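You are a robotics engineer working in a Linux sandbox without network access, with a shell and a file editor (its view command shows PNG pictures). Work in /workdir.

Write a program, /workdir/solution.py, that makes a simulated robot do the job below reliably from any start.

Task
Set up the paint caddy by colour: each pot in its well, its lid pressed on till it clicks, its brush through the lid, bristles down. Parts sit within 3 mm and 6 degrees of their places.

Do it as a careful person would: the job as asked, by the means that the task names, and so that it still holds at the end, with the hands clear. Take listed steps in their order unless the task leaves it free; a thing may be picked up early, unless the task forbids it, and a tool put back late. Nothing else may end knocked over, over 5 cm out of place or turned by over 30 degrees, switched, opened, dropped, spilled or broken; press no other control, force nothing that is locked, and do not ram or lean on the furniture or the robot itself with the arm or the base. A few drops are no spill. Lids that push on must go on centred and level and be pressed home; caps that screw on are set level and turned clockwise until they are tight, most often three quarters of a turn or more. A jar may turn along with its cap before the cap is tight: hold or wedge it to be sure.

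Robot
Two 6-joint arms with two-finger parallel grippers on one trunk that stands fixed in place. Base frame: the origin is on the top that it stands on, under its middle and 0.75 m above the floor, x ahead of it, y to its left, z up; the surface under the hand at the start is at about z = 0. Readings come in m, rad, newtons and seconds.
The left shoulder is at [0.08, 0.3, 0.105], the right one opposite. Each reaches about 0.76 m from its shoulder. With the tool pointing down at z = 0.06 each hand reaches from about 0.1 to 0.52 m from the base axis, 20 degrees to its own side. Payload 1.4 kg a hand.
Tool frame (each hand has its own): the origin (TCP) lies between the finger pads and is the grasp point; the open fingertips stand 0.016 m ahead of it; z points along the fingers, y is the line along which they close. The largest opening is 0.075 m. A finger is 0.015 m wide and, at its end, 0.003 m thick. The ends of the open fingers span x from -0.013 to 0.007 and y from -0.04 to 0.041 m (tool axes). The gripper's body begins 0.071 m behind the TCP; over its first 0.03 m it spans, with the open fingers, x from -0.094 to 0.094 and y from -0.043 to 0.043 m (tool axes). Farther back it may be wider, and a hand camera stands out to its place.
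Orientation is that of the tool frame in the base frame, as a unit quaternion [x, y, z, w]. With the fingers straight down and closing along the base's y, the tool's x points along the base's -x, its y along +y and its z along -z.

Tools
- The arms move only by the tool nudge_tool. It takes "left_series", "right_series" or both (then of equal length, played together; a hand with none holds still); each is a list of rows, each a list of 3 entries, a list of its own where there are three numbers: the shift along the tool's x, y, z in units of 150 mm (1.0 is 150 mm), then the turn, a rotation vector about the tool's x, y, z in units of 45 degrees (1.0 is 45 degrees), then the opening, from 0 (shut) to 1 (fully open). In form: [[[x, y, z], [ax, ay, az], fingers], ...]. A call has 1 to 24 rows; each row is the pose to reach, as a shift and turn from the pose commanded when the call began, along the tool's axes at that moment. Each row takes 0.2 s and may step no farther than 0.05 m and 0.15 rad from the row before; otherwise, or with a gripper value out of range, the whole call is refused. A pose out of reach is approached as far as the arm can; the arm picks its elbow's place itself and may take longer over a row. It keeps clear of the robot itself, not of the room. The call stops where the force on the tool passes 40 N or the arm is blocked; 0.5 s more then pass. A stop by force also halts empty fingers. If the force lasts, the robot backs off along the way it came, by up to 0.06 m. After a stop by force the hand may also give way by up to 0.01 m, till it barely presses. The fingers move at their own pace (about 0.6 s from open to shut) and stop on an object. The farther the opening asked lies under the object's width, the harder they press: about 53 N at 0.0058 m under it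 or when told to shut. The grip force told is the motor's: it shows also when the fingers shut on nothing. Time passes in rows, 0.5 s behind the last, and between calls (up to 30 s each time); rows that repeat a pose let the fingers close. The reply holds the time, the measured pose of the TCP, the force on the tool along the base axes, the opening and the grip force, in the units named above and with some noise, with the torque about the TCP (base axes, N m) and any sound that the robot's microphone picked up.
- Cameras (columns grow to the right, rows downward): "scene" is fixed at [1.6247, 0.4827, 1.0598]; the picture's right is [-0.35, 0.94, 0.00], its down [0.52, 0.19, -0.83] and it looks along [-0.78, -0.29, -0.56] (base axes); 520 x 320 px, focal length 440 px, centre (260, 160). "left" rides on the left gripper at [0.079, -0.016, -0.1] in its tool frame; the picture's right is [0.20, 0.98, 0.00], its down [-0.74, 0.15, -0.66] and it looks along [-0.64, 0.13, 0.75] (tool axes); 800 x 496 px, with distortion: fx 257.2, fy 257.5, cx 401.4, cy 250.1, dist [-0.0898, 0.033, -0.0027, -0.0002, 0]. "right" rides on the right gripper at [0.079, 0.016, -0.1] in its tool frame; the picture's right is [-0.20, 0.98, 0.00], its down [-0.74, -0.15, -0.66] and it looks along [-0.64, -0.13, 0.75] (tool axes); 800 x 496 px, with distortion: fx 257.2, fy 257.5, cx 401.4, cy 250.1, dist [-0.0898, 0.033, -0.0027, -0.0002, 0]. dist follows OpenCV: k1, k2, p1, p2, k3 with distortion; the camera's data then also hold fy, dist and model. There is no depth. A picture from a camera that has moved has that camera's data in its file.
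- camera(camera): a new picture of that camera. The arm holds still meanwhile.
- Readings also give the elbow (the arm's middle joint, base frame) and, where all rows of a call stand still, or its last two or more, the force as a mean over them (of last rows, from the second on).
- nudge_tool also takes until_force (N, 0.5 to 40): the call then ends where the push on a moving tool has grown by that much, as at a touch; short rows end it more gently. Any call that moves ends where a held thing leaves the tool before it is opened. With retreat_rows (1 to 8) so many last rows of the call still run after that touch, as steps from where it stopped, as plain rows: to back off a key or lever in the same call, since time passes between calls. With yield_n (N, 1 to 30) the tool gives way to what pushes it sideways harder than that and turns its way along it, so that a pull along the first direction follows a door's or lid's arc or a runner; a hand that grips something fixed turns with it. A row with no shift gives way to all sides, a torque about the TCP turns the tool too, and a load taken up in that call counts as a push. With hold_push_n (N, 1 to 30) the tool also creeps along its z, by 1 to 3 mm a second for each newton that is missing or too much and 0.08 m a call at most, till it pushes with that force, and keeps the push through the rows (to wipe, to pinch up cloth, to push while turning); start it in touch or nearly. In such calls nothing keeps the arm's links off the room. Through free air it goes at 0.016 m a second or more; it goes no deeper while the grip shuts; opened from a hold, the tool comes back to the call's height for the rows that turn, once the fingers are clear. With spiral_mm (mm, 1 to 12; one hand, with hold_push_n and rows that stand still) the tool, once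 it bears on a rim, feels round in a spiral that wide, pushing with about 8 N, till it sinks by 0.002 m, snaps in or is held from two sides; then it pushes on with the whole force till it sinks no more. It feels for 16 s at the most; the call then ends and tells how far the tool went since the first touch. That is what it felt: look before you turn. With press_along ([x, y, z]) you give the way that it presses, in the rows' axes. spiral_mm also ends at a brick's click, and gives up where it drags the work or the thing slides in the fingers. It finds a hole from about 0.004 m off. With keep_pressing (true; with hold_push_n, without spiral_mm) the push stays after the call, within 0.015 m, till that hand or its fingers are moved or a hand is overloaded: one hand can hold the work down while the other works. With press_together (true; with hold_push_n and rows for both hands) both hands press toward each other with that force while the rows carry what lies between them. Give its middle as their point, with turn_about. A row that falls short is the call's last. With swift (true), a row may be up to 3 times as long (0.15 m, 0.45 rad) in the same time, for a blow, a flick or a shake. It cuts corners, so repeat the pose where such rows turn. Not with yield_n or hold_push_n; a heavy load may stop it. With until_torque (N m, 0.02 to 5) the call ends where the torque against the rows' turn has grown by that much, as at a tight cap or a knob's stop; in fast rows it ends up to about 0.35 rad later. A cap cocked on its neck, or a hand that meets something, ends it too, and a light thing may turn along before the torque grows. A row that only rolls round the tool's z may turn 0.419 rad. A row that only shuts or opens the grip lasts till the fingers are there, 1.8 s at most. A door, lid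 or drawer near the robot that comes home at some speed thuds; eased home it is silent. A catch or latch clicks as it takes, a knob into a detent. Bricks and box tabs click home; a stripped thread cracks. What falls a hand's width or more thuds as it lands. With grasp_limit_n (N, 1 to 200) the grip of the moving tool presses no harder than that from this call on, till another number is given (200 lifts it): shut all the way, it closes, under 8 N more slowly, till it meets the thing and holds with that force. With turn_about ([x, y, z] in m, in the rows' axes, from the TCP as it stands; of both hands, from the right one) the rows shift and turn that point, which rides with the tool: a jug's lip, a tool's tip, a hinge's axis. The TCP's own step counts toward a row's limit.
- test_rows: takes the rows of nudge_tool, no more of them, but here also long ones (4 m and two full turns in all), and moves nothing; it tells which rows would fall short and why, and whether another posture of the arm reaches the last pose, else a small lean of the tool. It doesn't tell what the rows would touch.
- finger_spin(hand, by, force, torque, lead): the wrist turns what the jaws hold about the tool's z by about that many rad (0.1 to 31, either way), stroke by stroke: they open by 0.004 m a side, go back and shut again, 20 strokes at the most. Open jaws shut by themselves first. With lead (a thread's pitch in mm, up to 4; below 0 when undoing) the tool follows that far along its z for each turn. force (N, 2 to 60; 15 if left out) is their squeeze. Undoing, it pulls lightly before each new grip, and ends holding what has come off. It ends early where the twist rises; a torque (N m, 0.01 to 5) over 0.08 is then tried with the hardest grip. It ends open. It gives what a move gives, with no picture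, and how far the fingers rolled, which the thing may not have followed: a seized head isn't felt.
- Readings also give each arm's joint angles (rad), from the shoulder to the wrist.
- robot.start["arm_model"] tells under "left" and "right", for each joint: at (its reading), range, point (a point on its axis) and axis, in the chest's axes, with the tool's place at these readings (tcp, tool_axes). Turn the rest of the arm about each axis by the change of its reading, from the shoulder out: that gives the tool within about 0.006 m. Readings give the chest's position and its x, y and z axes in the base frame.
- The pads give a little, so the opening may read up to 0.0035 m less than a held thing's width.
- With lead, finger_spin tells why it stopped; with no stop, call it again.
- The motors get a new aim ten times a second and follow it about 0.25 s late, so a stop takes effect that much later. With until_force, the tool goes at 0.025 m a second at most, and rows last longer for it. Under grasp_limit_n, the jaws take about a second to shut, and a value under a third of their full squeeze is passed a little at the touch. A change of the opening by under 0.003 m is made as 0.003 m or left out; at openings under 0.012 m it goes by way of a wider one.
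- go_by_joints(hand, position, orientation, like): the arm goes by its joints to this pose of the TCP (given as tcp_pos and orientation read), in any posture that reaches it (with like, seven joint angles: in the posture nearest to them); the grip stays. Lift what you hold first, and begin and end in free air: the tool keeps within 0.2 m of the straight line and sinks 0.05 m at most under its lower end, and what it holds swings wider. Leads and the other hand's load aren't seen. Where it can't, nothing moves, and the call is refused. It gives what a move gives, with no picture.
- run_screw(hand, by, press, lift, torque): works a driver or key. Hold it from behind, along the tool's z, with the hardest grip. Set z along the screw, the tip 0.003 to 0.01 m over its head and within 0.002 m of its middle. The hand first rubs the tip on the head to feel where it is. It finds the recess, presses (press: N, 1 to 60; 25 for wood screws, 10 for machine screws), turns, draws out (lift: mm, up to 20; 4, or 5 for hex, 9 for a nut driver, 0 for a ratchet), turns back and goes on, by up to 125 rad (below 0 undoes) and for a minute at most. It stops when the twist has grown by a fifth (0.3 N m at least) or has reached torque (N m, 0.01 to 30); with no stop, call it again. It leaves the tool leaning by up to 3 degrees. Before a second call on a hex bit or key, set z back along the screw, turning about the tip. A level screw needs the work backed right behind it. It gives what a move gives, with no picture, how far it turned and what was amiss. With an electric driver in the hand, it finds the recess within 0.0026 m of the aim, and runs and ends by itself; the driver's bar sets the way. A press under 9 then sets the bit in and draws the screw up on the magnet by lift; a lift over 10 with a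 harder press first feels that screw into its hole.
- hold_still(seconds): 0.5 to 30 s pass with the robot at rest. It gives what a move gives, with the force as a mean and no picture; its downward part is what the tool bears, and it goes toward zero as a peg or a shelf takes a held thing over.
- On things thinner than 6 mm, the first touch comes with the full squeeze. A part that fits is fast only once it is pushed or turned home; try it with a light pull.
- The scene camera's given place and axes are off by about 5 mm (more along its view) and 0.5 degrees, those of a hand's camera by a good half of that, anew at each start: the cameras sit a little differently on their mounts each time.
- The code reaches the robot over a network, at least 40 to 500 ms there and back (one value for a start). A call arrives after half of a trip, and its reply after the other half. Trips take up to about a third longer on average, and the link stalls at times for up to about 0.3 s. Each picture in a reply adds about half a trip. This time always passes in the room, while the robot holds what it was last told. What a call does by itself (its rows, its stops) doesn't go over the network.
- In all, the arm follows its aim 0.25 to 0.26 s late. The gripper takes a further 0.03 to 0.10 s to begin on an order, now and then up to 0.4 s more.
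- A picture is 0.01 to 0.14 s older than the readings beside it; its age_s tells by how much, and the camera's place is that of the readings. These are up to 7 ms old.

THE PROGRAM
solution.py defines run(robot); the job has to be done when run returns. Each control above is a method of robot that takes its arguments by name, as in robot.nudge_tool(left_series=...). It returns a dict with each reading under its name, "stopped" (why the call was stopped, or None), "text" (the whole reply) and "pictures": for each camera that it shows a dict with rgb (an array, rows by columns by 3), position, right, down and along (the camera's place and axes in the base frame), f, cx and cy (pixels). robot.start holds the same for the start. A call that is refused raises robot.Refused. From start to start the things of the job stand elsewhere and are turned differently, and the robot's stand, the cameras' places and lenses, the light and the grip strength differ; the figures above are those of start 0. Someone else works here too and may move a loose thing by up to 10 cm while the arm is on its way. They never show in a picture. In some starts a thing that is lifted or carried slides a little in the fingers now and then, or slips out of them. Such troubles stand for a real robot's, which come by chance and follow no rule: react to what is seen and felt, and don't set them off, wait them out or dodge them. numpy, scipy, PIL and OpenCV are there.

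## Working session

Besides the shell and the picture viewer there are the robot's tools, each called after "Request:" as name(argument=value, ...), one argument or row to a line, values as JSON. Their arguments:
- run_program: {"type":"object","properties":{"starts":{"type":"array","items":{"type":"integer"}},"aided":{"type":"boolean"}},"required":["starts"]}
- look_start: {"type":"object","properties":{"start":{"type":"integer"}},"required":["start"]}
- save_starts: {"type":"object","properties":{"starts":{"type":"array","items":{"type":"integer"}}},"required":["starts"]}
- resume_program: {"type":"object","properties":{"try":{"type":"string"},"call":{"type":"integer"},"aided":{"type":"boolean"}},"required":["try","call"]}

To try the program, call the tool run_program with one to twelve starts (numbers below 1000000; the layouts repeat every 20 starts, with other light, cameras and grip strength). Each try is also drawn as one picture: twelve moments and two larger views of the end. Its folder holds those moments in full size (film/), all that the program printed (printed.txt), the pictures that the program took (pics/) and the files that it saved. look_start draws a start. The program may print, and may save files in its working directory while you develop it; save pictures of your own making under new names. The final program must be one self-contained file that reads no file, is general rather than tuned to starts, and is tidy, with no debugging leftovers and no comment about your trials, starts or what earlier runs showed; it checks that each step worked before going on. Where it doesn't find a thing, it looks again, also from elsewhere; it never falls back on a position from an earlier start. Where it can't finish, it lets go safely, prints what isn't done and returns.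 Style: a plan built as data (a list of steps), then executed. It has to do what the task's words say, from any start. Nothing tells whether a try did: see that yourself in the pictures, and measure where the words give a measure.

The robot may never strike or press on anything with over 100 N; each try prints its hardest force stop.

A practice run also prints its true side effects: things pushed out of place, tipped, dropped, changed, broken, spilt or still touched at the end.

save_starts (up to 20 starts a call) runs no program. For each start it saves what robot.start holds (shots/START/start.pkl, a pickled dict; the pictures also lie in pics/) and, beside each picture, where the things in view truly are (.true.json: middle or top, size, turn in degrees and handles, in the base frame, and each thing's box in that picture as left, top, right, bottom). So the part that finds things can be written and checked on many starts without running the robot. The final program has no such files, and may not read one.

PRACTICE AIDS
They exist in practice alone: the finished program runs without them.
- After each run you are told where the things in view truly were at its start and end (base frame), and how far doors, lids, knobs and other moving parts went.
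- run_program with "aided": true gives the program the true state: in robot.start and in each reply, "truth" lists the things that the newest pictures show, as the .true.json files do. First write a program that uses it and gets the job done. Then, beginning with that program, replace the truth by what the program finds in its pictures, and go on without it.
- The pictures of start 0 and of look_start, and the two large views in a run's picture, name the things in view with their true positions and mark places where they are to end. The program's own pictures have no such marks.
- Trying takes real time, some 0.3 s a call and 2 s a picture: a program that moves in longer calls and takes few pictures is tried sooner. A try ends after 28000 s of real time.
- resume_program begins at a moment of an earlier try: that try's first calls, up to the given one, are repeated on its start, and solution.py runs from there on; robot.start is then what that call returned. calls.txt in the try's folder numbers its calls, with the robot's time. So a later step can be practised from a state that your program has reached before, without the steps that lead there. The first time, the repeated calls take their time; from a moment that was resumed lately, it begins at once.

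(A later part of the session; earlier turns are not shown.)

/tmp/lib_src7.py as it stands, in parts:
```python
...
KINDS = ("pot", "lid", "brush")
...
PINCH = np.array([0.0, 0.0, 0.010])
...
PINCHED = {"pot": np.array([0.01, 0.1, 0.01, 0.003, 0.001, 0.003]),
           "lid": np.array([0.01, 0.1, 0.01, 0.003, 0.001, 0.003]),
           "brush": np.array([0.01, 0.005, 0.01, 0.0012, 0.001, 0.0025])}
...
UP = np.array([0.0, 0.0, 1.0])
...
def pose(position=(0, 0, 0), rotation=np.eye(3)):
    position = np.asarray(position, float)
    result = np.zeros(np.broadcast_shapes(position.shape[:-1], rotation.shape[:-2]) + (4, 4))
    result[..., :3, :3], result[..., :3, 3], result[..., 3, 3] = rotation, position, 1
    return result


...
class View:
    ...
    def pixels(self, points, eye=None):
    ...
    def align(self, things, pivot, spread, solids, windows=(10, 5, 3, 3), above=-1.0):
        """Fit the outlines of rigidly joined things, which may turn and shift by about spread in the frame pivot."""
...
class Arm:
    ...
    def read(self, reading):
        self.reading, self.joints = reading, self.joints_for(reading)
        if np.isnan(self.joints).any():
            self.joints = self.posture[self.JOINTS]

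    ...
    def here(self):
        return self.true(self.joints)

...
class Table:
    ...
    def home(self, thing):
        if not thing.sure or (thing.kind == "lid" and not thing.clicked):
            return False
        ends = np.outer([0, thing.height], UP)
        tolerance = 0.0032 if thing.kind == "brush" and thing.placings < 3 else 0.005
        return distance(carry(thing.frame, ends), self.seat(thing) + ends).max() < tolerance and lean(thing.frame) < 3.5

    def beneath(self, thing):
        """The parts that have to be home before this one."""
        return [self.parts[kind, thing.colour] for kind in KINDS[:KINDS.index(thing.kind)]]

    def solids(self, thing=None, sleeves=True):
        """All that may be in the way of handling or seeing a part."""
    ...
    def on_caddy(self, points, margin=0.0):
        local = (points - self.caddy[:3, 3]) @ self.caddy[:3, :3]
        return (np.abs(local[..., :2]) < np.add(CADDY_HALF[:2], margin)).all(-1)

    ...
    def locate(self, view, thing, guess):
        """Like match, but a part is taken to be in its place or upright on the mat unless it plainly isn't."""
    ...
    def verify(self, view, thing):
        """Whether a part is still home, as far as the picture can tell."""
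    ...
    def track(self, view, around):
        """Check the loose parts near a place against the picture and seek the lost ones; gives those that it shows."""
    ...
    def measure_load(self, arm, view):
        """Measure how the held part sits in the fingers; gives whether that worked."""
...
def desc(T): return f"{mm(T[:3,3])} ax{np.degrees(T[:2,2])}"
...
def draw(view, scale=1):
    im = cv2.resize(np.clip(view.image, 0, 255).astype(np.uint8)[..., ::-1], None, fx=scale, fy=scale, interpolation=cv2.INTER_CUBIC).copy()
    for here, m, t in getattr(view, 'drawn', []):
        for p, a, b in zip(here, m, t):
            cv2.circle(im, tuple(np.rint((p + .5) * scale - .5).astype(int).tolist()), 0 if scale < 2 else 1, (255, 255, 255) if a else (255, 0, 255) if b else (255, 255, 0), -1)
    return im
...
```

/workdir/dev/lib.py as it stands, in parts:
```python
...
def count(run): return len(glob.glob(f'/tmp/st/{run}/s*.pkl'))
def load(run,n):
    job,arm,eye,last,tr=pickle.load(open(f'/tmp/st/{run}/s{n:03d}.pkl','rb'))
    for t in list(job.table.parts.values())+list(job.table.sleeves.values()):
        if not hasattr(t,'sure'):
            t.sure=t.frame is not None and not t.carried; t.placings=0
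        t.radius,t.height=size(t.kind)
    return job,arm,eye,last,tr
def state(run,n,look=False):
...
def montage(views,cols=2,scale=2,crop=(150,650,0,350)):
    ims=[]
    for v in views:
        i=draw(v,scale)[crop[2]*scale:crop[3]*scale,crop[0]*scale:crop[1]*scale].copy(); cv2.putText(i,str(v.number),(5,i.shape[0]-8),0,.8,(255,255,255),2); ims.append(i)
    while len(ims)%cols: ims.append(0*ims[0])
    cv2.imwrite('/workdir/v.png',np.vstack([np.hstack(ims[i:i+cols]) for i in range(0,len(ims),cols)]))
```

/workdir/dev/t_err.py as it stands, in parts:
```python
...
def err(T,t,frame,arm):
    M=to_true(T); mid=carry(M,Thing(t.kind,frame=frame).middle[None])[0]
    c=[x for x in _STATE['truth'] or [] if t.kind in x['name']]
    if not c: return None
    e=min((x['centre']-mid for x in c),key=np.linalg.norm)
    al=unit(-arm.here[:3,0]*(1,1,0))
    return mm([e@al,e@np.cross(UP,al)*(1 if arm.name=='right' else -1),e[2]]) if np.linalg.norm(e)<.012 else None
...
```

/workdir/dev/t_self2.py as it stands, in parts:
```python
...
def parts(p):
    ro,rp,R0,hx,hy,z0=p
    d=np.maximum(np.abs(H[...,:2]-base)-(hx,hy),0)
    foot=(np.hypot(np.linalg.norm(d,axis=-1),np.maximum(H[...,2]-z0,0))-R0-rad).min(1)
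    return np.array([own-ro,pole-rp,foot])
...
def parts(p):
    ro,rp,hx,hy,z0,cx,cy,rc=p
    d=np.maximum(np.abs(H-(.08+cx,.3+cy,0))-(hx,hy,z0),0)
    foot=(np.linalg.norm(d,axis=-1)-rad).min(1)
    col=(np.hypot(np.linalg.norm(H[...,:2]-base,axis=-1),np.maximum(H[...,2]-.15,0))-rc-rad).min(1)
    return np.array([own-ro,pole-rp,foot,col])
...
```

```bash
cd /workdir; export OMP_NUM_THREADS=1; cat > dev/t_lid.py <<'EOF'
exec(open('/workdir/dev/t_err.py').read().split("if __name__")[0])
for run in sys.argv[1:]:
   for n in range(11,count(run)+1):
    job,arm,eye,last,tr=load(run,n); T=job.table
    if not job.surveyed or not arm.held or arm.held.kind!='lid' or not T.on_caddy(arm.here[:3,3]): continue
    job,arm,v=state(run,n,'only'); T=job.table; t=arm.held
    print(run,n,'anchored',v.anchored)
    T.measure_load(arm,v); pot=T.beneath(t)[0]; h=T.home(pot); r=T.verify(v,pot); print('   ',err(T,t,t.frame,arm),h,r,'ALARM'*int(h!=r))
EOF
python3 dev/t_lid.py 13_35 13_28 13_30 13_32 > /tmp/o1 2>&1 & python3 dev/t_lid.py 13_34 13_36 13_37 13_39 12_5 12_9 12_13 12_18 > /tmp/o2 2>&1; wait; cut -c1-150 /tmp/o1 | sed 's/\[0 p[0-9]* 0s\]//' | paste -sd' ' | sed 's/ 13_/\n13_/g' | sed 's/slip \[[^]]*\]//g' | head -70; echo; grep verify /tmp/o2 | sed 's/.*verify//'; grep -c ALARM /tmp/o1 /tmp/o2
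```

```text
13_35 33 anchored True  load yellow lid <26 s0.62 c0.60> swell 0.01   load yellow lid <30 s0.79 c0.54> swell 0.01   verify yellow pot [-0.   1.2  0.1] ax[-0.  0.] <9 s0.56 c0.31>     [ 0.1 -0.2  0.5] True True 
13_35 34 anchored True  load yellow lid <23 s0.79 c0.41> swell -0.04   verify yellow pot [-1.1  1.2 -0.3] ax[-0.  0.] <19 s0.83 c0.46>     [-3.9  0.1  6.6] True True 
13_35 36 anchored True  load yellow lid <22 s0.59 c0.53> swell -0.00   load yellow lid <15 s0.62 c0.38> swell -0.09   verify yellow pot [0.  0.3 0. ] ax[0. 0.] <2 s1.00 c0.04>     [ 0.1 -0.   0.6] True True 
13_35 37 anchored True  load yellow lid <21 s0.57 c0.53> swell -0.00   load yellow lid <15 s0.60 c0.39> swell -0.09   verify yellow pot [0.  0.6 0.1] ax[-0.  0.] <3 s0.75 c0.08>     [0.8 0.2 0.5] True True 
13_35 38 anchored True  load yellow lid <22 s0.58 c0.54> swell -0.00   load yellow lid <14 s0.56 c0.39> swell -0.09   verify yellow pot [0.  0.7 0.1] ax[-0.  0.] <4 s0.80 c0.10>     [0.8 0.1 0.6] True True 
13_35 39 anchored True  load yellow lid <22 s0.58 c0.54> swell -0.00   load yellow lid <14 s0.50 c0.44> swell -0.03   verify yellow pot [0.1 0.4 0.1] ax[0. 0.] <5 s0.83 c0.12>     [-0.1 -0.3  0.2] True True 
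13_35 40 anchored True  load yellow lid <22 s0.58 c0.54> swell -0.00   load yellow lid <14 s0.50 c0.44> swell -0.03   verify yellow pot [0.1 0.5 0.1] ax[0. 0.] <5 s0.83 c0.12>     [1.  0.3 1.1] True True 
13_35 41 anchored True  load yellow lid <22 s0.58 c0.54> swell -0.00   load yellow lid <14 s0.50 c0.44> swell -0.03   verify yellow pot [0.2 0.5 0.1] ax[0. 0.] <5 s0.83 c0.12>     [0.9 0.3 1.1] True True 
13_35 42 anchored True  load yellow lid <20 s0.51 c0.56> swell -0.16   load yellow lid <14 s0.40 c0.55> swell -0.04   verify yellow pot [0.2 0.8 0. ] ax[0. 0.] <2 s0.50 c0.08>     [-1.1  0.6  5. ] True True 
13_35 43 anchored True  load yellow lid <18 s0.45 c0.57> swell -0.14   load yellow lid <14 s0.40 c0.55> swell -0.03   verify yellow pot [0.2 1.  0. ] ax[0. 0.] <2 s0.50 c0.08>     [0.4 0.5 1.3] True True 
13_35 44 anchored True  load yellow lid <19 s0.47 c0.57> swell -0.14   load yellow lid <16 s0.46 c0.55> swell -0.05   verify yellow pot [0.2 0.8 0. ] ax[0. 0.] <2 s0.50 c0.08>     [0.3 0.5 2.3] True True 
13_35 45 anchored True  load yellow lid <37 s1.00 c0.53> swell 0.00   verify yellow pot [-0.1 -0.1  0.1] ax[-0. -0.] <4 s1.00 c0.08>     [ 1.  -0.4  0.7] True True 
13_35 46 anchored True  load yellow lid <37 s1.00 c0.53> swell -0.00   verify yellow pot [ 0.2 -0.1  0. ] ax[ 0. -0.] <3 s0.75 c0.08>     [ 0.6 -0.2  0.6] True True 
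13_35 47 anchored True  load yellow lid <11 s0.31 c0.50> swell -0.00   load yellow lid <13 s0.39 c0.52> swell -0.04   verify yellow pot [0. 0. 0.] ax[0. 0.] <0 s0.00 c0.00>     [ 0.3 -0.8  0.1] True True 
13_35 48 anchored True  load yellow lid <14 s0.39 c0.51> swell -0.00   load yellow lid <13 s0.39 c0.52> swell -0.04   verify yellow pot [0. 0. 0.] ax[0. 0.] <0 s0.00 c0.00>     [ 0.3 -0.8  0.5] True True 
13_35 49 anchored True  load yellow lid <11 s0.31 c0.51> swell -0.01   load yellow lid <13 s0.39 c0.52> swell -0.04   verify yellow pot [0. 0. 0.] ax[0. 0.] <0 s0.00 c0.00>     [ 0.3 -0.9  0.7] True True 
13_35 50 anchored True  load yellow lid <36 s1.00 c0.51> swell 0.00   verify yellow pot [ 0.3 -0.1  0. ] ax[ 0. -0.] <1 s0.33 c0.06>     [ 0.6 -1.   1.2] True True 
13_35 51 anchored True  load yellow lid <32 s0.86 c0.53> swell 0.00   verify yellow pot [ 0.3 -0.   0.1] ax[ 0. -0.] <4 s1.00 c0.08>     [ 0.5 -0.2  0.9] True True 
13_35 69 anchored True  load yellow lid <26 s0.70 c0.53> swell -0.01   load yellow lid <10 s0.43 c0.36> swell -0.05   verify yellow pot [ 0.3 -0.6  0.1] ax[ 0. -0.] <5 s1.00 c0.10>     [1.1 0.1 0.5] True True 
13_35 70 anchored True  load yellow lid <27 s0.73 c0.53> swell -0.01   load yellow lid <9 s0.45 c0.29> swell -0.08   verify yellow pot [-0.1  0.8  0. ] ax[-0.  0.] <3 s0.75 c0.08>     [ 1.4 -0.3  0.8] True True 
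13_35 71 anchored True  load yellow lid <13 s0.35 c0.53> swell -0.05   load yellow lid <16 s0.50 c0.46> swell -0.04   verify yellow pot [ 0.   0.6 -0. ] ax[0. 0.] <1 s0.17 c0.12>     [1.1 1.  0.5] True True 
13_35 72 anchored True  load yellow lid <13 s0.35 c0.53> swell -0.05   load yellow lid <16 s0.50 c0.46> swell -0.03   verify yellow pot [ 0.   0.6 -0. ] ax[0. 0.] <1 s0.17 c0.12>     [0.9 1.2 0.5] True True 
13_35 73 anchored True  load yellow lid <13 s0.34 c0.54> swell -0.05   load yellow lid <15 s0.43 c0.50> swell -0.08   verify yellow pot [ 0.   0.6 -0. ] ax[0. 0.] <1 s0.17 c0.12>     [0.9 1.1 0.4] True True 
13_35 74 anchored True  load yellow lid <37 s0.97 c0.54> swell 0.00   verify yellow pot [0. 0. 0.] ax[0. 0.] <0 s0.00 c0.00>     [0.8 0.5 0. ] True True 
13_35 75 anchored True  load yellow lid <37 s1.00 c0.53> swell -0.01   verify yellow pot [-0.   0.2  0. ] ax[0. 0.] <2 s0.67 c0.06>     [ 1.3 -1.7  1.5] True True 
13_35 76 anchored True  load yellow lid <13 s0.35 c0.53> swell -0.00   load yellow lid <13 s0.38 c0.53> swell -0.10   verify yellow pot [0. 0. 0.] ax[0. 0.] <0 s0.00 c0.00>     [-0.1  0.8  0.9] True True 
13_35 77 anchored True  load yellow lid <13 s0.35 c0.53> swell -0.00   load yellow lid <13 s0.38 c0.53> swell -0.11   verify yellow pot [0. 0. 0.] ax[0. 0.] <0 s0.00 c0.00>     [-0.1  0.7  0.9] True True 
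13_35 78 anchored True  load yellow lid <13 s0.35 c0.53> swell -0.00   load yellow lid <19 s0.47 c0.57> swell -0.06   verify yellow pot [0. 0. 0.] ax[0. 0.] <0 s0.00 c0.00>     [-0.   0.7  0.9] True True 
13_35 79 anchored True  load yellow lid <37 s1.00 c0.53> swell -0.00   verify yellow pot [ 0.2 -0.1  0. ] ax[ 0. -0.] <1 s0.25 c0.08>     [ 1.8 -1.1  1.6] True True 
13_35 80 anchored True  load yellow lid <36 s0.97 c0.53> swell 0.01   verify yellow pot [0. 0. 0.] ax[0. 0.] <0 s0.00 c0.00>     [1.  1.1 0.6] True True 
13_35 132 anchored True  load yellow lid <27 s0.75 c0.51> swell 0.01   verify yellow pot [ 0.2 -0.9 -0. ] ax[ 0. -0.] <1 s0.25 c0.08>     [ 2.5 -0.1  1.4] True True 
13_35 133 anchored True  load yellow lid <28 s0.78 c0.51> swell -0.00   verify yellow pot [-0.   0.4  0.1] ax[-0.  0.] <3 s1.00 c0.06>     [ 2.1 -0.6  0.8] True True 
13_35 134 anchored True  load yellow lid <14 s0.39 c0.51> swell 0.00   load yellow lid <15 s0.54 c0.44> swell -0.09   verify yellow pot [0.1 0.8 0. ] ax[0. 0.] <2 s0.40 c0.10>     [1.2 1.  0.8] True True 
13_35 135 anchored True  load yellow lid <15 s0.42 c0.51> swell 0.00   load yellow lid <15 s0.54 c0.44> swell -0.08   verify yellow pot [0.1 0.5 0. ] ax[0. 0.] <1 s0.20 c0.10>     [1.2 1.  0.8] True True 
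13_35 136 anchored True  load yellow lid <14 s0.39 c0.51> swell 0.01   load yellow lid <14 s0.50 c0.44> swell -0.08   verify yellow pot [0.  0.7 0. ] ax[0. 0.] <1 s0.20 c0.10>     [1.2 0.9 0.8] True True 
13_35 137 anchored True  load yellow lid <38 s1.00 c0.54> swell 0.01   verify yellow pot [0. 0. 0.] ax[0. 0.] <0 s0.00 c0.00>     [2.6 1.3 0.3] True True 
13_35 138 anchored True  load yellow lid <36 s1.00 c0.51> swell -0.01   verify yellow pot [0. 0. 0.] ax[0. 0.] <0 s0.00 c0.00>     [ 2.2 -1.5  1.3] True True 
13_35 139 anchored True  load yellow lid <12 s0.33 c0.51> swell 0.01   load yellow lid <14 s0.42 c0.52> swell -0.10   verify yellow pot [0. 0. 0.] ax[0. 0.] <0 s0.00 c0.00>     [0.6 1.7 0.9] True True 
13_35 140 anchored True  load yellow lid <13 s0.36 c0.51> swell 0.01   load yellow lid <16 s0.47 c0.53> swell -0.11   verify yellow pot [0. 0. 0.] ax[0. 0.] <0 s0.00 c0.00>     [1.1 1.4 0.8] True True 
13_28 33 anchored True  load yellow lid <28 s0.62 c0.64> swell 0.02   load yellow lid <30 s0.68 c0.63> swell 0.02   verify yellow pot [-0.8  0.8 -0.1] ax[-0.  0.] <12 s0.63 c0.37>     [-0.3  0.1  0.6] True True 
13_28 34 anchored True  load yellow lid <35 s0.78 c0.64> swell 0.02   verify yellow pot [-0.3  0.9  0.1] ax[-0.  0.] <9 s0.50 c0.35>     [-0.3 -0.1 -0.1] True True 
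13_28 37 anchored True  load orange lid <42 s0.93 c0.64> swell 0.01   verify orange pot [-0.2 -1.4 -0.3] ax[-0. -0.] <16 s0.80 c0.39>     [0.3 0.5 0.1] True True 
13_28 40 anchored True  load red lid <52 s0.98 c0.76> swell 0.02   verify red pot [0.1 1.4 0.4] ax[-0.  0.] <37 s1.00 c0.74>     [ 1.   0.4 -0.4] True True 
13_28 43 anchored True  load purple lid <41 s1.00 c0.59> swell 0.02   verify purple pot [-0.4  1.1  0.2] ax[-0.  0.] <13 s1.00 c0.25>     None True True 
13_28 46 anchored True  load blue lid <40 s1.00 c0.57> swell 0.02   verify blue pot [0. 0. 0.] ax[0. 0.] <0 s0.00 c0.00>     None True True 
13_28 49 anchored True  load green lid <49 s1.00 c0.70> swell 0.01   verify green pot [-0.6  0.4  0.1] ax[-0.  0.] <22 s0.96 c0.45>     [ 0.5  0.1 -0.4] True True 
13_30 35 anchored True  load yellow lid <43 s0.91 c0.67> swell -0.02   verify yellow pot [-1.7 -0.5 -0.4] ax[-0. -0.] <23 s0.82 c0.55>     [ 0.1 -0.1  1. ] True True 
13_30 38 anchored True  load orange lid <46 s0.98 c0.67> swell -0.02   verify orange pot [-0.5 -0.2  0. ] ax[-0.  0.] <25 s0.96 c0.52>     [0.2 0.2 0.8] True True 
13_30 41 anchored True  load red lid <54 s1.00 c0.77> swell -0.01   verify red pot [-0.6 -0.1 -0.1] ax[0. 0.] <40 s1.00 c0.80>     [ 0.6 -0.  -0. ] True True 
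13_30 44 anchored True  load purple lid <42 s1.00 c0.60> swell -0.01   verify purple pot [-0.5  0.5  0. ] ax[-0.  0.] <11 s1.00 c0.22>     None True True 
13_30 47 anchored True  load blue lid <56 s1.00 c0.80> swell 0.01   verify blue pot [-0.5  0.5  0.2] ax[-0.  0.] <38 s0.95 c0.80>     None True True 
13_30 50 anchored True  load green lid <51 s0.96 c0.76> swell -0.02   verify green pot [-0.5  0.1  0.1] ax[0. 0.] <38 s1.00 c0.76>     [1.3 0.7 0.2] True True 
13_32 34 anchored True  load yellow lid <34 s0.76 c0.64> swell 0.01   verify yellow pot [-1.3 -0.6 -0.4] ax[-0. -0.] <18 s0.82 c0.43>     [-1.  -0.2  0.8] True True 
13_32 37 anchored True  load orange lid <43 s0.93 c0.66> swell -0.00   verify orange pot [-0.6 -0.2 -0.1] ax[-0.  0.] <22 s0.88 c0.50>     [-0.5  0.7  0.7] True True 
13_32 40 anchored True  load red lid <55 s1.00 c0.79> swell 0.00   verify red pot [-0.5  0.2 -0.1] ax[0. 0.] <39 s1.00 c0.76>     [-0.1  0.3  0. ] True True 
13_32 43 anchored True  load purple lid <43 s1.00 c0.61> swell 0.02   verify purple pot [-0.3  0.6  0.1] ax[-0.  0.] <12 s1.00 c0.24>     None True True 
13_32 44 anchored True  load purple lid <42 s1.00 c0.60> swell 0.02   verify purple pot [-0.3  0.6  0.1] ax[-0.  0.] <13 s1.00 c0.25>     None True True 
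13_32 47 anchored True  load blue lid <37 s0.90 c0.59> swell 0.03   verify blue pot [-0.8  0.7  0.1] ax[-0.  0.] <8 s1.00 c0.16>     None True True 
13_32 50 anchored True  load green lid <44 s1.00 c0.63> swell -0.01   verify green pot [-0.6  0.4 -0. ] ax[-0.  0.] <20 s1.00 c0.40>     [-0.1  0.2  0.7] True True 

 yellow pot [-0.2  0.9 -0. ] ax[-0.  0.] <11 s0.79 c0.28>
 orange pot [-0.4  0.7 -0.1] ax[-0.  0.] <18 s0.72 c0.49>
 red pot [-0.2  0.8  0.2] ax[-0.  0.] <38 s1.00 c0.76>
 purple pot [-0.6  0.8  0.1] ax[-0.  0.] <8 s1.00 c0.16>
 purple pot [-0.5  0.5  0. ] ax[-0.  0.] <14 s1.00 c0.27>
 blue pot [-0.4  0.4  0.1] ax[-0.  0.] <12 s1.00 c0.24>
 blue pot [-0.4  0.5  0.1] ax[-0.  0.] <13 s1.00 c0.26>
 green pot [-0.4  0.7  0.2] ax[-0.  0.] <22 s1.00 c0.44>
 yellow pot [-0.6  0.6 -0. ] ax[-0.  0.] <7 s0.54 c0.25>
 orange pot [-0.7  0.1 -0. ] ax[-0.  0.] <12 s0.60 c0.39>
 red pot [-0.6  0.5  0.1] ax[-0.  0.] <32 s1.00 c0.64>
 purple pot [-0.5  0.6  0.1] ax[-0.  0.] <8 s1.00 c0.16>
 blue pot [0. 0. 0.] ax[0. 0.] <0 s0.00 c0.00>
 green pot [-0.6  0.4  0.1] ax[-0.  0.] <18 s1.00 c0.36>
 green pot [-0.4  0.4  0.1] ax[-0.  0.] <21 s0.95 c0.44>
 yellow pot [-1.2 -0.1 -0.3] ax[-0.  0.] <14 s0.70 c0.40>
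 orange pot [-0.4  0.6  0. ] ax[-0.  0.] <12 s0.80 c0.29>
 red pot [-0.6  1.   0.1] ax[-0.  0.] <37 s1.00 c0.74>
 purple pot [-0.1  0.9  0. ] ax[-0.  0.] <12 s0.92 c0.26>
 purple pot [-0.   0.9  0.1] ax[-0.  0.] <12 s1.00 c0.24>
 purple pot [-0.1  0.9  0.1] ax[-0.  0.] <12 s1.00 c0.24>
 blue pot [0. 0. 0.] ax[0. 0.] <0 s0.00 c0.00>
 green pot [-0.5  0.9  0.2] ax[-0.  0.] <18 s0.95 c0.38>
 yellow pot [0.3 0.6 0.1] ax[0. 0.] <12 s0.86 c0.27>
 orange pot [0.6 0.5 0.2] ax[0. 0.] <17 s0.74 c0.45>
 red pot [-0.   1.   0.3] ax[0. 0.] <38 s1.00 c0.76>
 purple pot [0.  0.7 0.2] ax[0. 0.] <10 s1.00 c0.20>
 blue pot [0. 0. 0.] ax[0. 0.] <0 s0.00 c0.00>
 green pot [-0.   1.   0.3] ax[0. 0.] <25 s0.96 c0.52>
 yellow pot [-0.2 -1.   0. ] ax[-0. -0.] <10 s0.62 c0.31>
 yellow pot [-0.5 -0.8 -0.1] ax[-0. -0.] <11 s0.69 c0.31>
 yellow pot [-0.5 -0.7 -0.1] ax[-0. -0.] <10 s0.62 c0.31>
 orange pot [ 0.  -1.1 -0. ] ax[ 0. -0.] <10 s0.59 c0.33>
 red pot [ 1.2 -0.6  0.3] ax[ 0. -0.] <18 s1.00 c0.35>
 purple pot [1.1 0.  0.3] ax[ 0. -0.] <15 s1.00 c0.29>
 blue pot [ 1.  -0.6  0.3] ax[ 0. -0.] <19 s0.95 c0.39>
 blue pot [ 0.6 -0.5  0.2] ax[ 0. -0.] <20 s1.00 c0.39>
 blue pot [ 1.  -0.6  0.3] ax[ 0. -0.] <19 s0.95 c0.39>
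 green pot [ 0.6 -0.3  0.1] ax[ 0. -0.] <13 s1.00 c0.25>
 yellow pot [0.1 0.7 0.1] ax[-0.  0.] <9 s0.69 c0.25>
 orange pot [-0.8 -0.8 -0.2] ax[-0. -0.] <22 s0.88 c0.49>
 red pot [-0.   1.1  0.3] ax[-0.  0.] <38 s1.00 c0.76>
 purple pot [-0.1  0.4  0.1] ax[-0.  0.] <17 s1.00 c0.34>
 blue pot [0. 0. 0.] ax[0. 0.] <0 s0.00 c0.00>
 green pot [-0.5  0.6  0.1] ax[-0.  0.] <17 s1.00 c0.34>
 green pot [-0.5  0.8  0.2] ax[-0.  0.] <21 s1.00 c0.41>
 yellow pot [-0.3  0.3 -0.1] ax[-0.  0.] <4 s0.33 c0.24>
 yellow pot [-0.6 -0.7 -0.2] ax[-0. -0.] <8 s0.67 c0.24>
 yellow pot [0.1 0.  0.1] ax[ 0. -0.] <7 s0.58 c0.24>
 orange pot [-0.  -0.8  0.1] ax[ 0. -0.] <12 s0.75 c0.32>
 red pot [ 0.7 -0.7  0.2] ax[ 0. -0.] <25 s1.00 c0.49>
 purple pot [ 0.6 -0.4  0.1] ax[ 0. -0.] <8 s1.00 c0.16>
 blue pot [-0.1  0.6  0.2] ax[-0.  0.] <9 s1.00 c0.18>
 green pot [0.  0.5 0.2] ax[0. 0.] <11 s0.79 c0.27>
 green pot [ 0.3  0.9 -0.2] ax[0. 0.] <6 s0.67 c0.18>
 blue pot [0.9 0.4 0.2] ax[0. 0.] <15 s0.88 c0.33>
 purple pot [0.2 0.6 0.1] ax[0. 0.] <10 s0.91 c0.22>
 red pot [ 0.2  0.4 -0.1] ax[0. 0.] <5 s0.56 c0.18>
 orange pot [0.8 0.  0.3] ax[0. 0.] <10 s0.91 c0.22>
 yellow pot [-0.3 -0.4 -0. ] ax[-0. -0.] <6 s0.46 c0.25>
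 yellow pot [-0.7 -0.8 -0.2] ax[-0. -0.] <10 s0.77 c0.25>
 yellow pot [-0.6 -0.6 -0.2] ax[-0. -0.] <7 s0.58 c0.24>
/tmp/o1:0
/tmp/o2:0
```

```bash
cd /workdir; export OMP_NUM_THREADS=1; cat > /tmp/t1.py <<'EOF'
exec(open('/workdir/dev/t_err.py').read().split("if __name__")[0])
V=[]
for n in (33,36,47,50):
    job,arm,v=state('13_35',n,'only'); v.drawn=[]; T=job.table; t=arm.held
    f=v.align([t],pose((arm.here@pose(PINCH))[:3,3],t.frame[:3,:3]),PINCHED['lid'],T.solids(t)); print(f); V.append(v)
montage(V,crop=(220,600,0,280))
EOF
python3 /tmp/t1.py
```

```text
<26 s0.62 c0.60>
<23 s0.61 c0.54>
<11 s0.31 c0.50>
<37 s1.00 c0.53>
```

View /workdir/v.png

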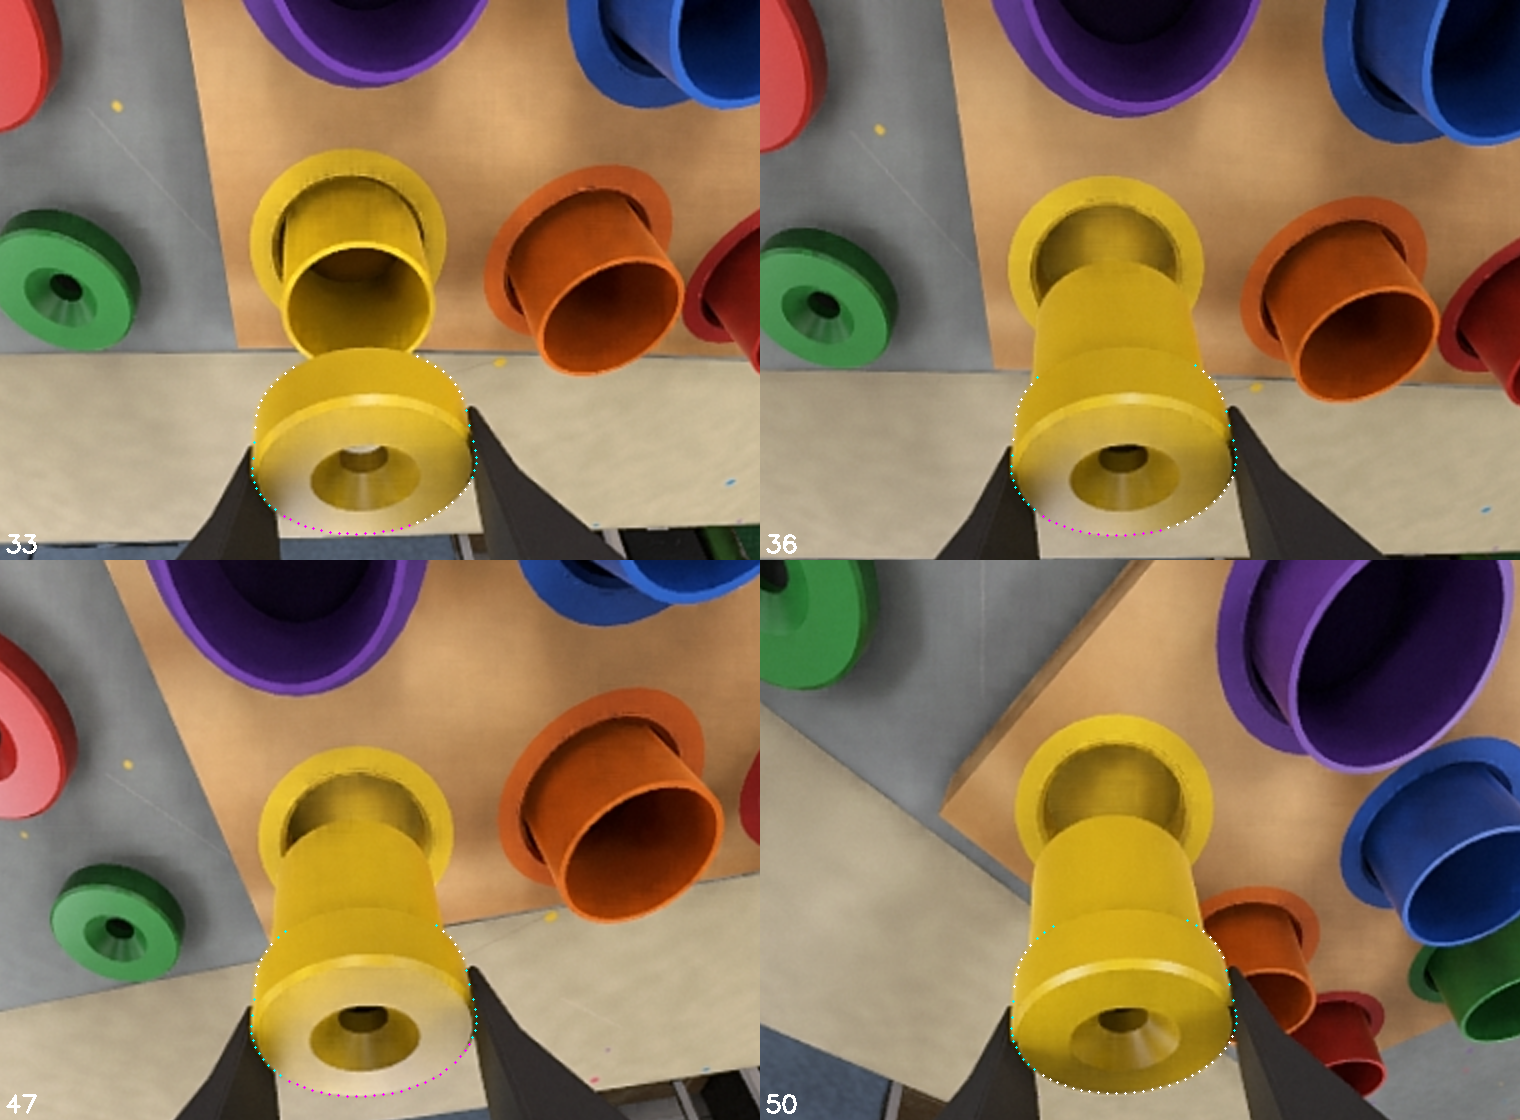

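```bash
cd /workdir; export OMP_NUM_THREADS=1; cat > dev/t_pick.py <<'EOF'
exec(open('/workdir/dev/t_err.py').read().split("if __name__")[0])
R={}
for a in sys.argv[1:]:
    if '=' in a: exec(a)
kinds=[k for k in KINDS if k in sys.argv] or KINDS
for run in [a for a in sys.argv[1:] if a[0].isdigit()]:
   for n in range(11,count(run)):
    job2,arm2,*_=load(run,n+1)
    if not arm2.held or arm2.held.kind not in kinds: continue
    job,arm,eye,last,tr=load(run,n)
    if arm.held or not job.surveyed: continue
    job,arm,v=state(run,n,'only'); T=job.table; t=T.parts[arm2.held.kind,arm2.held.colour]
    if t.frame is None: continue
    before={x:x.middle for x in T.parts.values() if x.frame is not None}; homes={x for x in T.parts.values() if T.home(x)}
    e0=err(T,t,t.frame,arm); f,fit=T.locate(v,t,t.frame)
    o=io.StringIO()
    with contextlib.redirect_stdout(o): seen=T.track(v,t.middle)
    e=err(T,t,t.frame,arm) if t.frame is not None else None
    ev=[l for l in o.getvalue().splitlines() if 'GONE' in l or 'MOVED' in l]
    if 'show' in sys.argv or ev or t not in seen: print(run,n,t,'anch' if v.anchored else '-',t in seen,fit,e0,e,*ev)
    if e is not None: R.setdefault(t.kind+(' on caddy' if T.on_caddy(t.middle) else ''),[]).append(np.r_[e,100*fit.support,100*fit.coverage])
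for k,a in R.items():
    a=np.array(a); m=np.median(a,0); print('%-7s'%k,len(a),'median',m,'sd',a.std(0),'min',a.min(0),'max',a.max(0))
EOF
python3 dev/t_pick.py brush show 13_28 13_30 13_32 13_34 > /tmp/o1 2>&1 & python3 dev/t_pick.py brush show 13_36 13_37 13_39 12_5 12_9  > /tmp/o2 2>&1; wait; cat /tmp/o1 /tmp/o2 | cut -c1-220
```

```text
13_28 51 yellow brush anch True <82 s0.77 c0.99> [ 0.8 -0.6  0.4] [ 1.3 -0.1 -0.3]
13_28 54 orange brush anch True <94 s0.88 c0.99> [-0.9  0.3  0.3] [1.  0.  0.2]
13_28 57 red brush anch True <100 s0.93 c1.00> [-0.1  0.4  1.6] [-1.9  0.4  1.3]
13_28 60 purple brush anch True <96 s0.89 c1.00> [-1.2  1.1  0.9] [1.  0.3 0.2]
13_28 63 blue brush anch True <99 s0.92 c1.00> [ 1.  -0.   0.2] [ 0.9 -0.2 -0.1]
13_28 66 green brush anch True <93 s0.86 c1.00> [-0.2  1.4  0.4] [ 0.3 -0.1  0.2]
13_30 52 yellow brush anch True <90 s0.83 c1.00> [0.  0.9 0. ] [0.9 0.5 0.8]
13_30 55 orange brush anch True <94 s0.88 c0.99> [-1.   0.4  0.2] [ 1.1  0.1 -0.4]
13_30 58 red brush anch True <102 s0.94 c1.00> [-0.9  0.5  1.4] [-0.3 -0.2  0.1]
13_30 62 purple brush anch False <39 s0.93 c0.39> None None
13_30 71 blue brush anch True <94 s0.87 c1.00> [-0.6  0.   1.3] [ 1.3 -0.3 -1.4]
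13_30 74 green brush anch True <95 s0.88 c1.00> [-0.1  0.8  0.3] [0.7 0.3 0.2]
13_32 52 yellow brush anch True <74 s0.70 c0.97> [0.1 2.9 0.4] [0.7 0.5 0.4]
13_32 55 orange brush anch True <80 s0.93 c0.80> [2.4 1.7 0.5] [0.2 0.1 0.1]
13_32 58 red brush anch True <100 s0.93 c1.00> [-0.3  1.   1.3] [-0.4  0.1  0.5]
13_32 61 purple brush anch True <97 s0.90 c1.00> [-0.4 -0.2  0.2] [0.2 0.4 0.7]
13_32 64 blue brush anch True <97 s0.90 c1.00> [-0.6 -0.1  0.4] [ 0.  -0.1 -0.1]
13_32 67 blue brush anch True <63 s1.00 c0.82> [0.3 0.8 0.3] [0.4 0.5 0.3]
13_32 70 green brush anch True <96 s0.89 c1.00> [0.1 0.6 0.4] [-0.4  0.2  1.1]
13_34 52 yellow brush anch True <71 s0.68 c0.97> [1.2 3.  0.5] [1.  0.5 0.3]
13_34 55 orange brush anch True <88 s0.86 c0.94> [-1.1  2.2  0.1] [ 0.7  0.2 -0.3]
13_34 58 orange brush anch True <61 s0.97 c0.82> [0.4 0.5 0.2] [-0.3  0.3  0.2]
13_34 61 red brush anch True <76 s0.84 c0.83> [-0.9  0.2  1.6] [ 1.8  0.3 -2.2]
13_34 64 red brush anch True <62 s0.95 c0.84> [0.2 1.1 0.2] [-0.8  1.2  0.1]
13_34 67 purple brush anch True <96 s0.89 c1.00> [ 0.6  0.3 -0. ] [ 0.8  0.6 -0. ]
13_34 70 blue brush anch True <95 s0.88 c1.00> [-1.8 -0.   0.2] [ 1.   0.  -0.8]
13_34 73 green brush anch True <94 s0.87 c1.00> [ 1.3 -1.2  0.8] [0.3 0.4 0.6]
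brush   23 median [  0.7   0.2   0.2  88.  100. ] sd [0.8 0.3 0.8 6.5 5.2] min [-1.9 -0.3 -2.2 67.6 79.6] max [  1.8   0.6   1.3  94.4 100. ]
brush on caddy 3 median [-0.3  0.5  0.2 96.8 81.8] sd [0.5 0.4 0.1 1.9 1.2] min [-0.8  0.3  0.1 95.4 81.8] max [  0.4   1.2   0.3 100.   84.4]
13_36 50 yellow brush anch True <71 s0.68 c0.97> [-3.2  1.3  0.9] [ 1.4  0.3 -0.2]
13_36 53 orange brush anch True <95 s0.88 c1.00> [-0.8  0.8  0.3] [ 1.2  0.1 -0.3]
13_36 56 red brush anch True <85 s0.79 c1.00> [-1.  -0.1  1.8] [-2.8  0.7  3.9]
13_36 59 purple brush anch True <97 s0.90 c1.00> [-0.   0.3  0.2] [ 1.   0.5 -0.2]
13_36 62 blue brush anch True <96 s0.89 c1.00> [-1.4 -0.2  0.1] [ 0.9  0.3 -0.5]
13_36 65 green brush anch True <89 s0.82 c1.00> [ 1.6 -1.7  0.7] [-0.2  0.4  0.9]
13_37 52 yellow brush anch True <84 s0.79 c0.99> [0.9 1.6 0.3] [ 1.2  0.4 -0.1]
13_37 55 orange brush anch True <95 s0.88 c1.00> [0.3 0.2 0.1] [ 0.6 -0.   0. ]
13_37 58 red brush anch True <99 s0.92 c1.00> [-0.6  0.3  1.3] [-1.4  0.3  1.9]
13_37 61 purple brush anch True <97 s0.90 c1.00> [0.7 0.8 0.8] [0.6 0.3 0.4]
13_37 64 blue brush anch True <99 s0.92 c1.00> [-0.5 -0.1  0.2] [ 0.9 -0.4 -0.4]
13_37 67 green brush anch True <94 s0.87 c1.00> [ 0.  -0.9  0.6] [0.1 0.1 0.9]
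13_37 70 green brush anch True <63 s1.00 c0.82> [0.3 0.6 0. ] [0.  0.5 0.1]
13_39 53 yellow brush anch True <88 s0.81 c1.00> [-1.   1.8  0.5] [0.9 0.1 0.4]
13_39 56 yellow brush anch True <59 s0.95 c0.81> [-0.3  0.8  0.1] [-0.5  0.3  0.1]
13_39 59 orange brush anch True <94 s0.88 c0.99> [-1.3  0.9  0.4] [ 1.4 -0.1 -0.8]
13_39 62 red brush anch True <99 s0.92 c1.00> [-0.1  0.5  1.5] [-1.4  0.3  1.4]
13_39 65 purple brush anch True <98 s0.91 c1.00> [-0.5  0.1  0.7] [0.8 0.2 0. ]
13_39 68 blue brush anch True <96 s0.89 c1.00> [-0.1 -0.1  0.1] [ 1.  -0.1 -0.7]
13_39 71 green brush anch True <91 s0.84 c1.00> [-0.1 -0.1  0.2] [ 0.4 -0.2  0.5]
12_5 53 yellow brush anch True <94 s0.87 c1.00> [0.3 0.9 0.2] [ 0.7 -0.5 -0.4]
12_5 56 orange brush anch True <95 s0.88 c1.00> [-1.4  0.8  0.6] [0.  0.1 0.3]
12_5 59 orange brush anch True <62 s1.00 c0.81> [-0.4 -0.3  0.1] [-0.5  0.1  0.2]
12_5 62 orange brush anch True <62 s1.00 c0.81> [ 0.1 -0.1  0.2] [-0.4  0.4  0.1]
12_5 65 red brush anch True <98 s0.91 c1.00> [-1.2  0.2  0.9] [ 0.4 -0.2 -0.3]
12_5 68 red brush anch True <63 s0.98 c0.83> [ 0.2 -0.5  0.2] [-0.2 -0.2  0.2]
12_5 71 purple brush anch True <98 s0.91 c1.00> [-0.1  0.6  0.2] [ 1.2  0.6 -0.7]
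12_5 74 blue brush anch True <97 s0.90 c1.00> [-0.9 -0.2  0.2] [-0.1 -0.1  0. ]
12_5 77 green brush anch True <98 s0.91 c1.00> [-0.5 -0.2  0.4] [ 0.7 -0.3 -0. ]
12_9 50 yellow brush anch True <87 s0.81 c0.99> [ 0.4 -0.4  0.2] [0.8 0.  0.9]
12_9 53 orange brush anch True <86 s0.91 c0.87> [-1.9  2.1  0.2] [ 1.   0.1 -0.1]
12_9 56 red brush anch True <84 s0.78 c1.00> [-0.5  0.2  1.7] [-2.1  0.5  3.6]
12_9 59 purple brush anch True <97 s0.90 c1.00> [ 0.6 -0.1  0.1] [0.8 0.4 0.2]
12_9 62 blue brush anch True <96 s0.89 c1.00> [-0.6  0.   0.2] [ 1.  -0.3 -0.8]
12_9 65 green brush anch True <94 s0.87 c1.00> [-0.3  0.2  0.5] [ 0.9 -0.  -0. ]
12_9 69 green brush anch True <63 s1.00 c0.82> [0.  0.1 0.2] [-0.7 -0.   0.2]
brush   30 median [  0.8   0.1   0.   88.4 100. ] sd [1.  0.3 1.1 5.4 2.4] min [-2.8 -0.5 -0.8 67.6 87. ] max [  1.4   0.7   3.9  91.7 100. ]
brush on caddy 6 median [ -0.5   0.2   0.2 100.   81.2] sd [0.2 0.2 0.  1.8 1. ] min [-0.7 -0.2  0.1 95.2 80.5] max [  0.    0.5   0.2 100.   83.1]
```

```bash
cd /workdir; export OMP_NUM_THREADS=1; cat > /tmp/t1.py <<'EOF'
exec(open('/workdir/dev/t_err.py').read().split("if __name__")[0])
ims=[]
for run,n,c in (('13_36',56,'red'),('12_9',56,'red'),('13_34',61,'red'),('13_30',62,'purple'),('13_36',50,'yellow'),('13_37',64,'blue')):
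    job,arm,v=state(run,n,'only'); v.drawn=[]; T=job.table; t=T.parts['brush',c]
    f,fit=T.locate(v,t,t.frame); print(run,n,fit,v.swell,desc(t.frame),desc(f),err(T,t,f,arm))
    p=v.pixels(f[None,:3,3]+UP*.1)[0].astype(int); s=5
    im=draw(v,s); x0,y0=max(p[0]-25,0),max(p[1]-70,0)
    ims.append(im[y0*s:(y0+170)*s,x0*s:(x0+50)*s])
cv2.imwrite('v.png',np.hstack(ims))
EOF
python3 /tmp/t1.py
```

```text
13_36 56 <85 s0.79 c1.00> -0.21862284539396606 [ 236.1 -150.4    7.2] ax[ 0. -0.] [ 238.  -151.     5.1] ax[-0. -0.] [-2.8  0.7  3.9]
12_9 56 <84 s0.78 c1.00> -0.20645897518417947 [ 253.7 -147.8    7.3] ax[ 0. -0.] [ 255.4 -147.9    5.4] ax[-0. -0.] [-2.1  0.5  3.6]
13_34 61 <76 s0.84 c0.83> -0.30206748535795913 [ 246.9 -144.9    7.4] ax[ 0. -0.] [ 244.1 -145.4   11.2] ax[ 0. -0.] [ 1.8  0.3 -2.2]
13_30 62 <39 s0.93 c0.39> 0.26185877585386835 [249.8  36.   10.8] ax[ 0. -0.] [242.3  43.    9.2] ax[0. 0.] [-5.   0.2 -0.2]
13_36 50 <71 s0.68 c0.97> -0.07449132198384567 [237.7 -97.9   8.1] ax[-0.  0.] [ 235.4 -102.     9.2] ax[0. 0.] [ 1.4  0.3 -0.2]
13_37 64 <99 s0.92 c1.00> -0.1697119566161798 [246.8  59.8   8.8] ax[ 0. -0.] [245.9  58.7   9.4] ax[ 0. -0.] [ 0.9 -0.4 -0.4]
```

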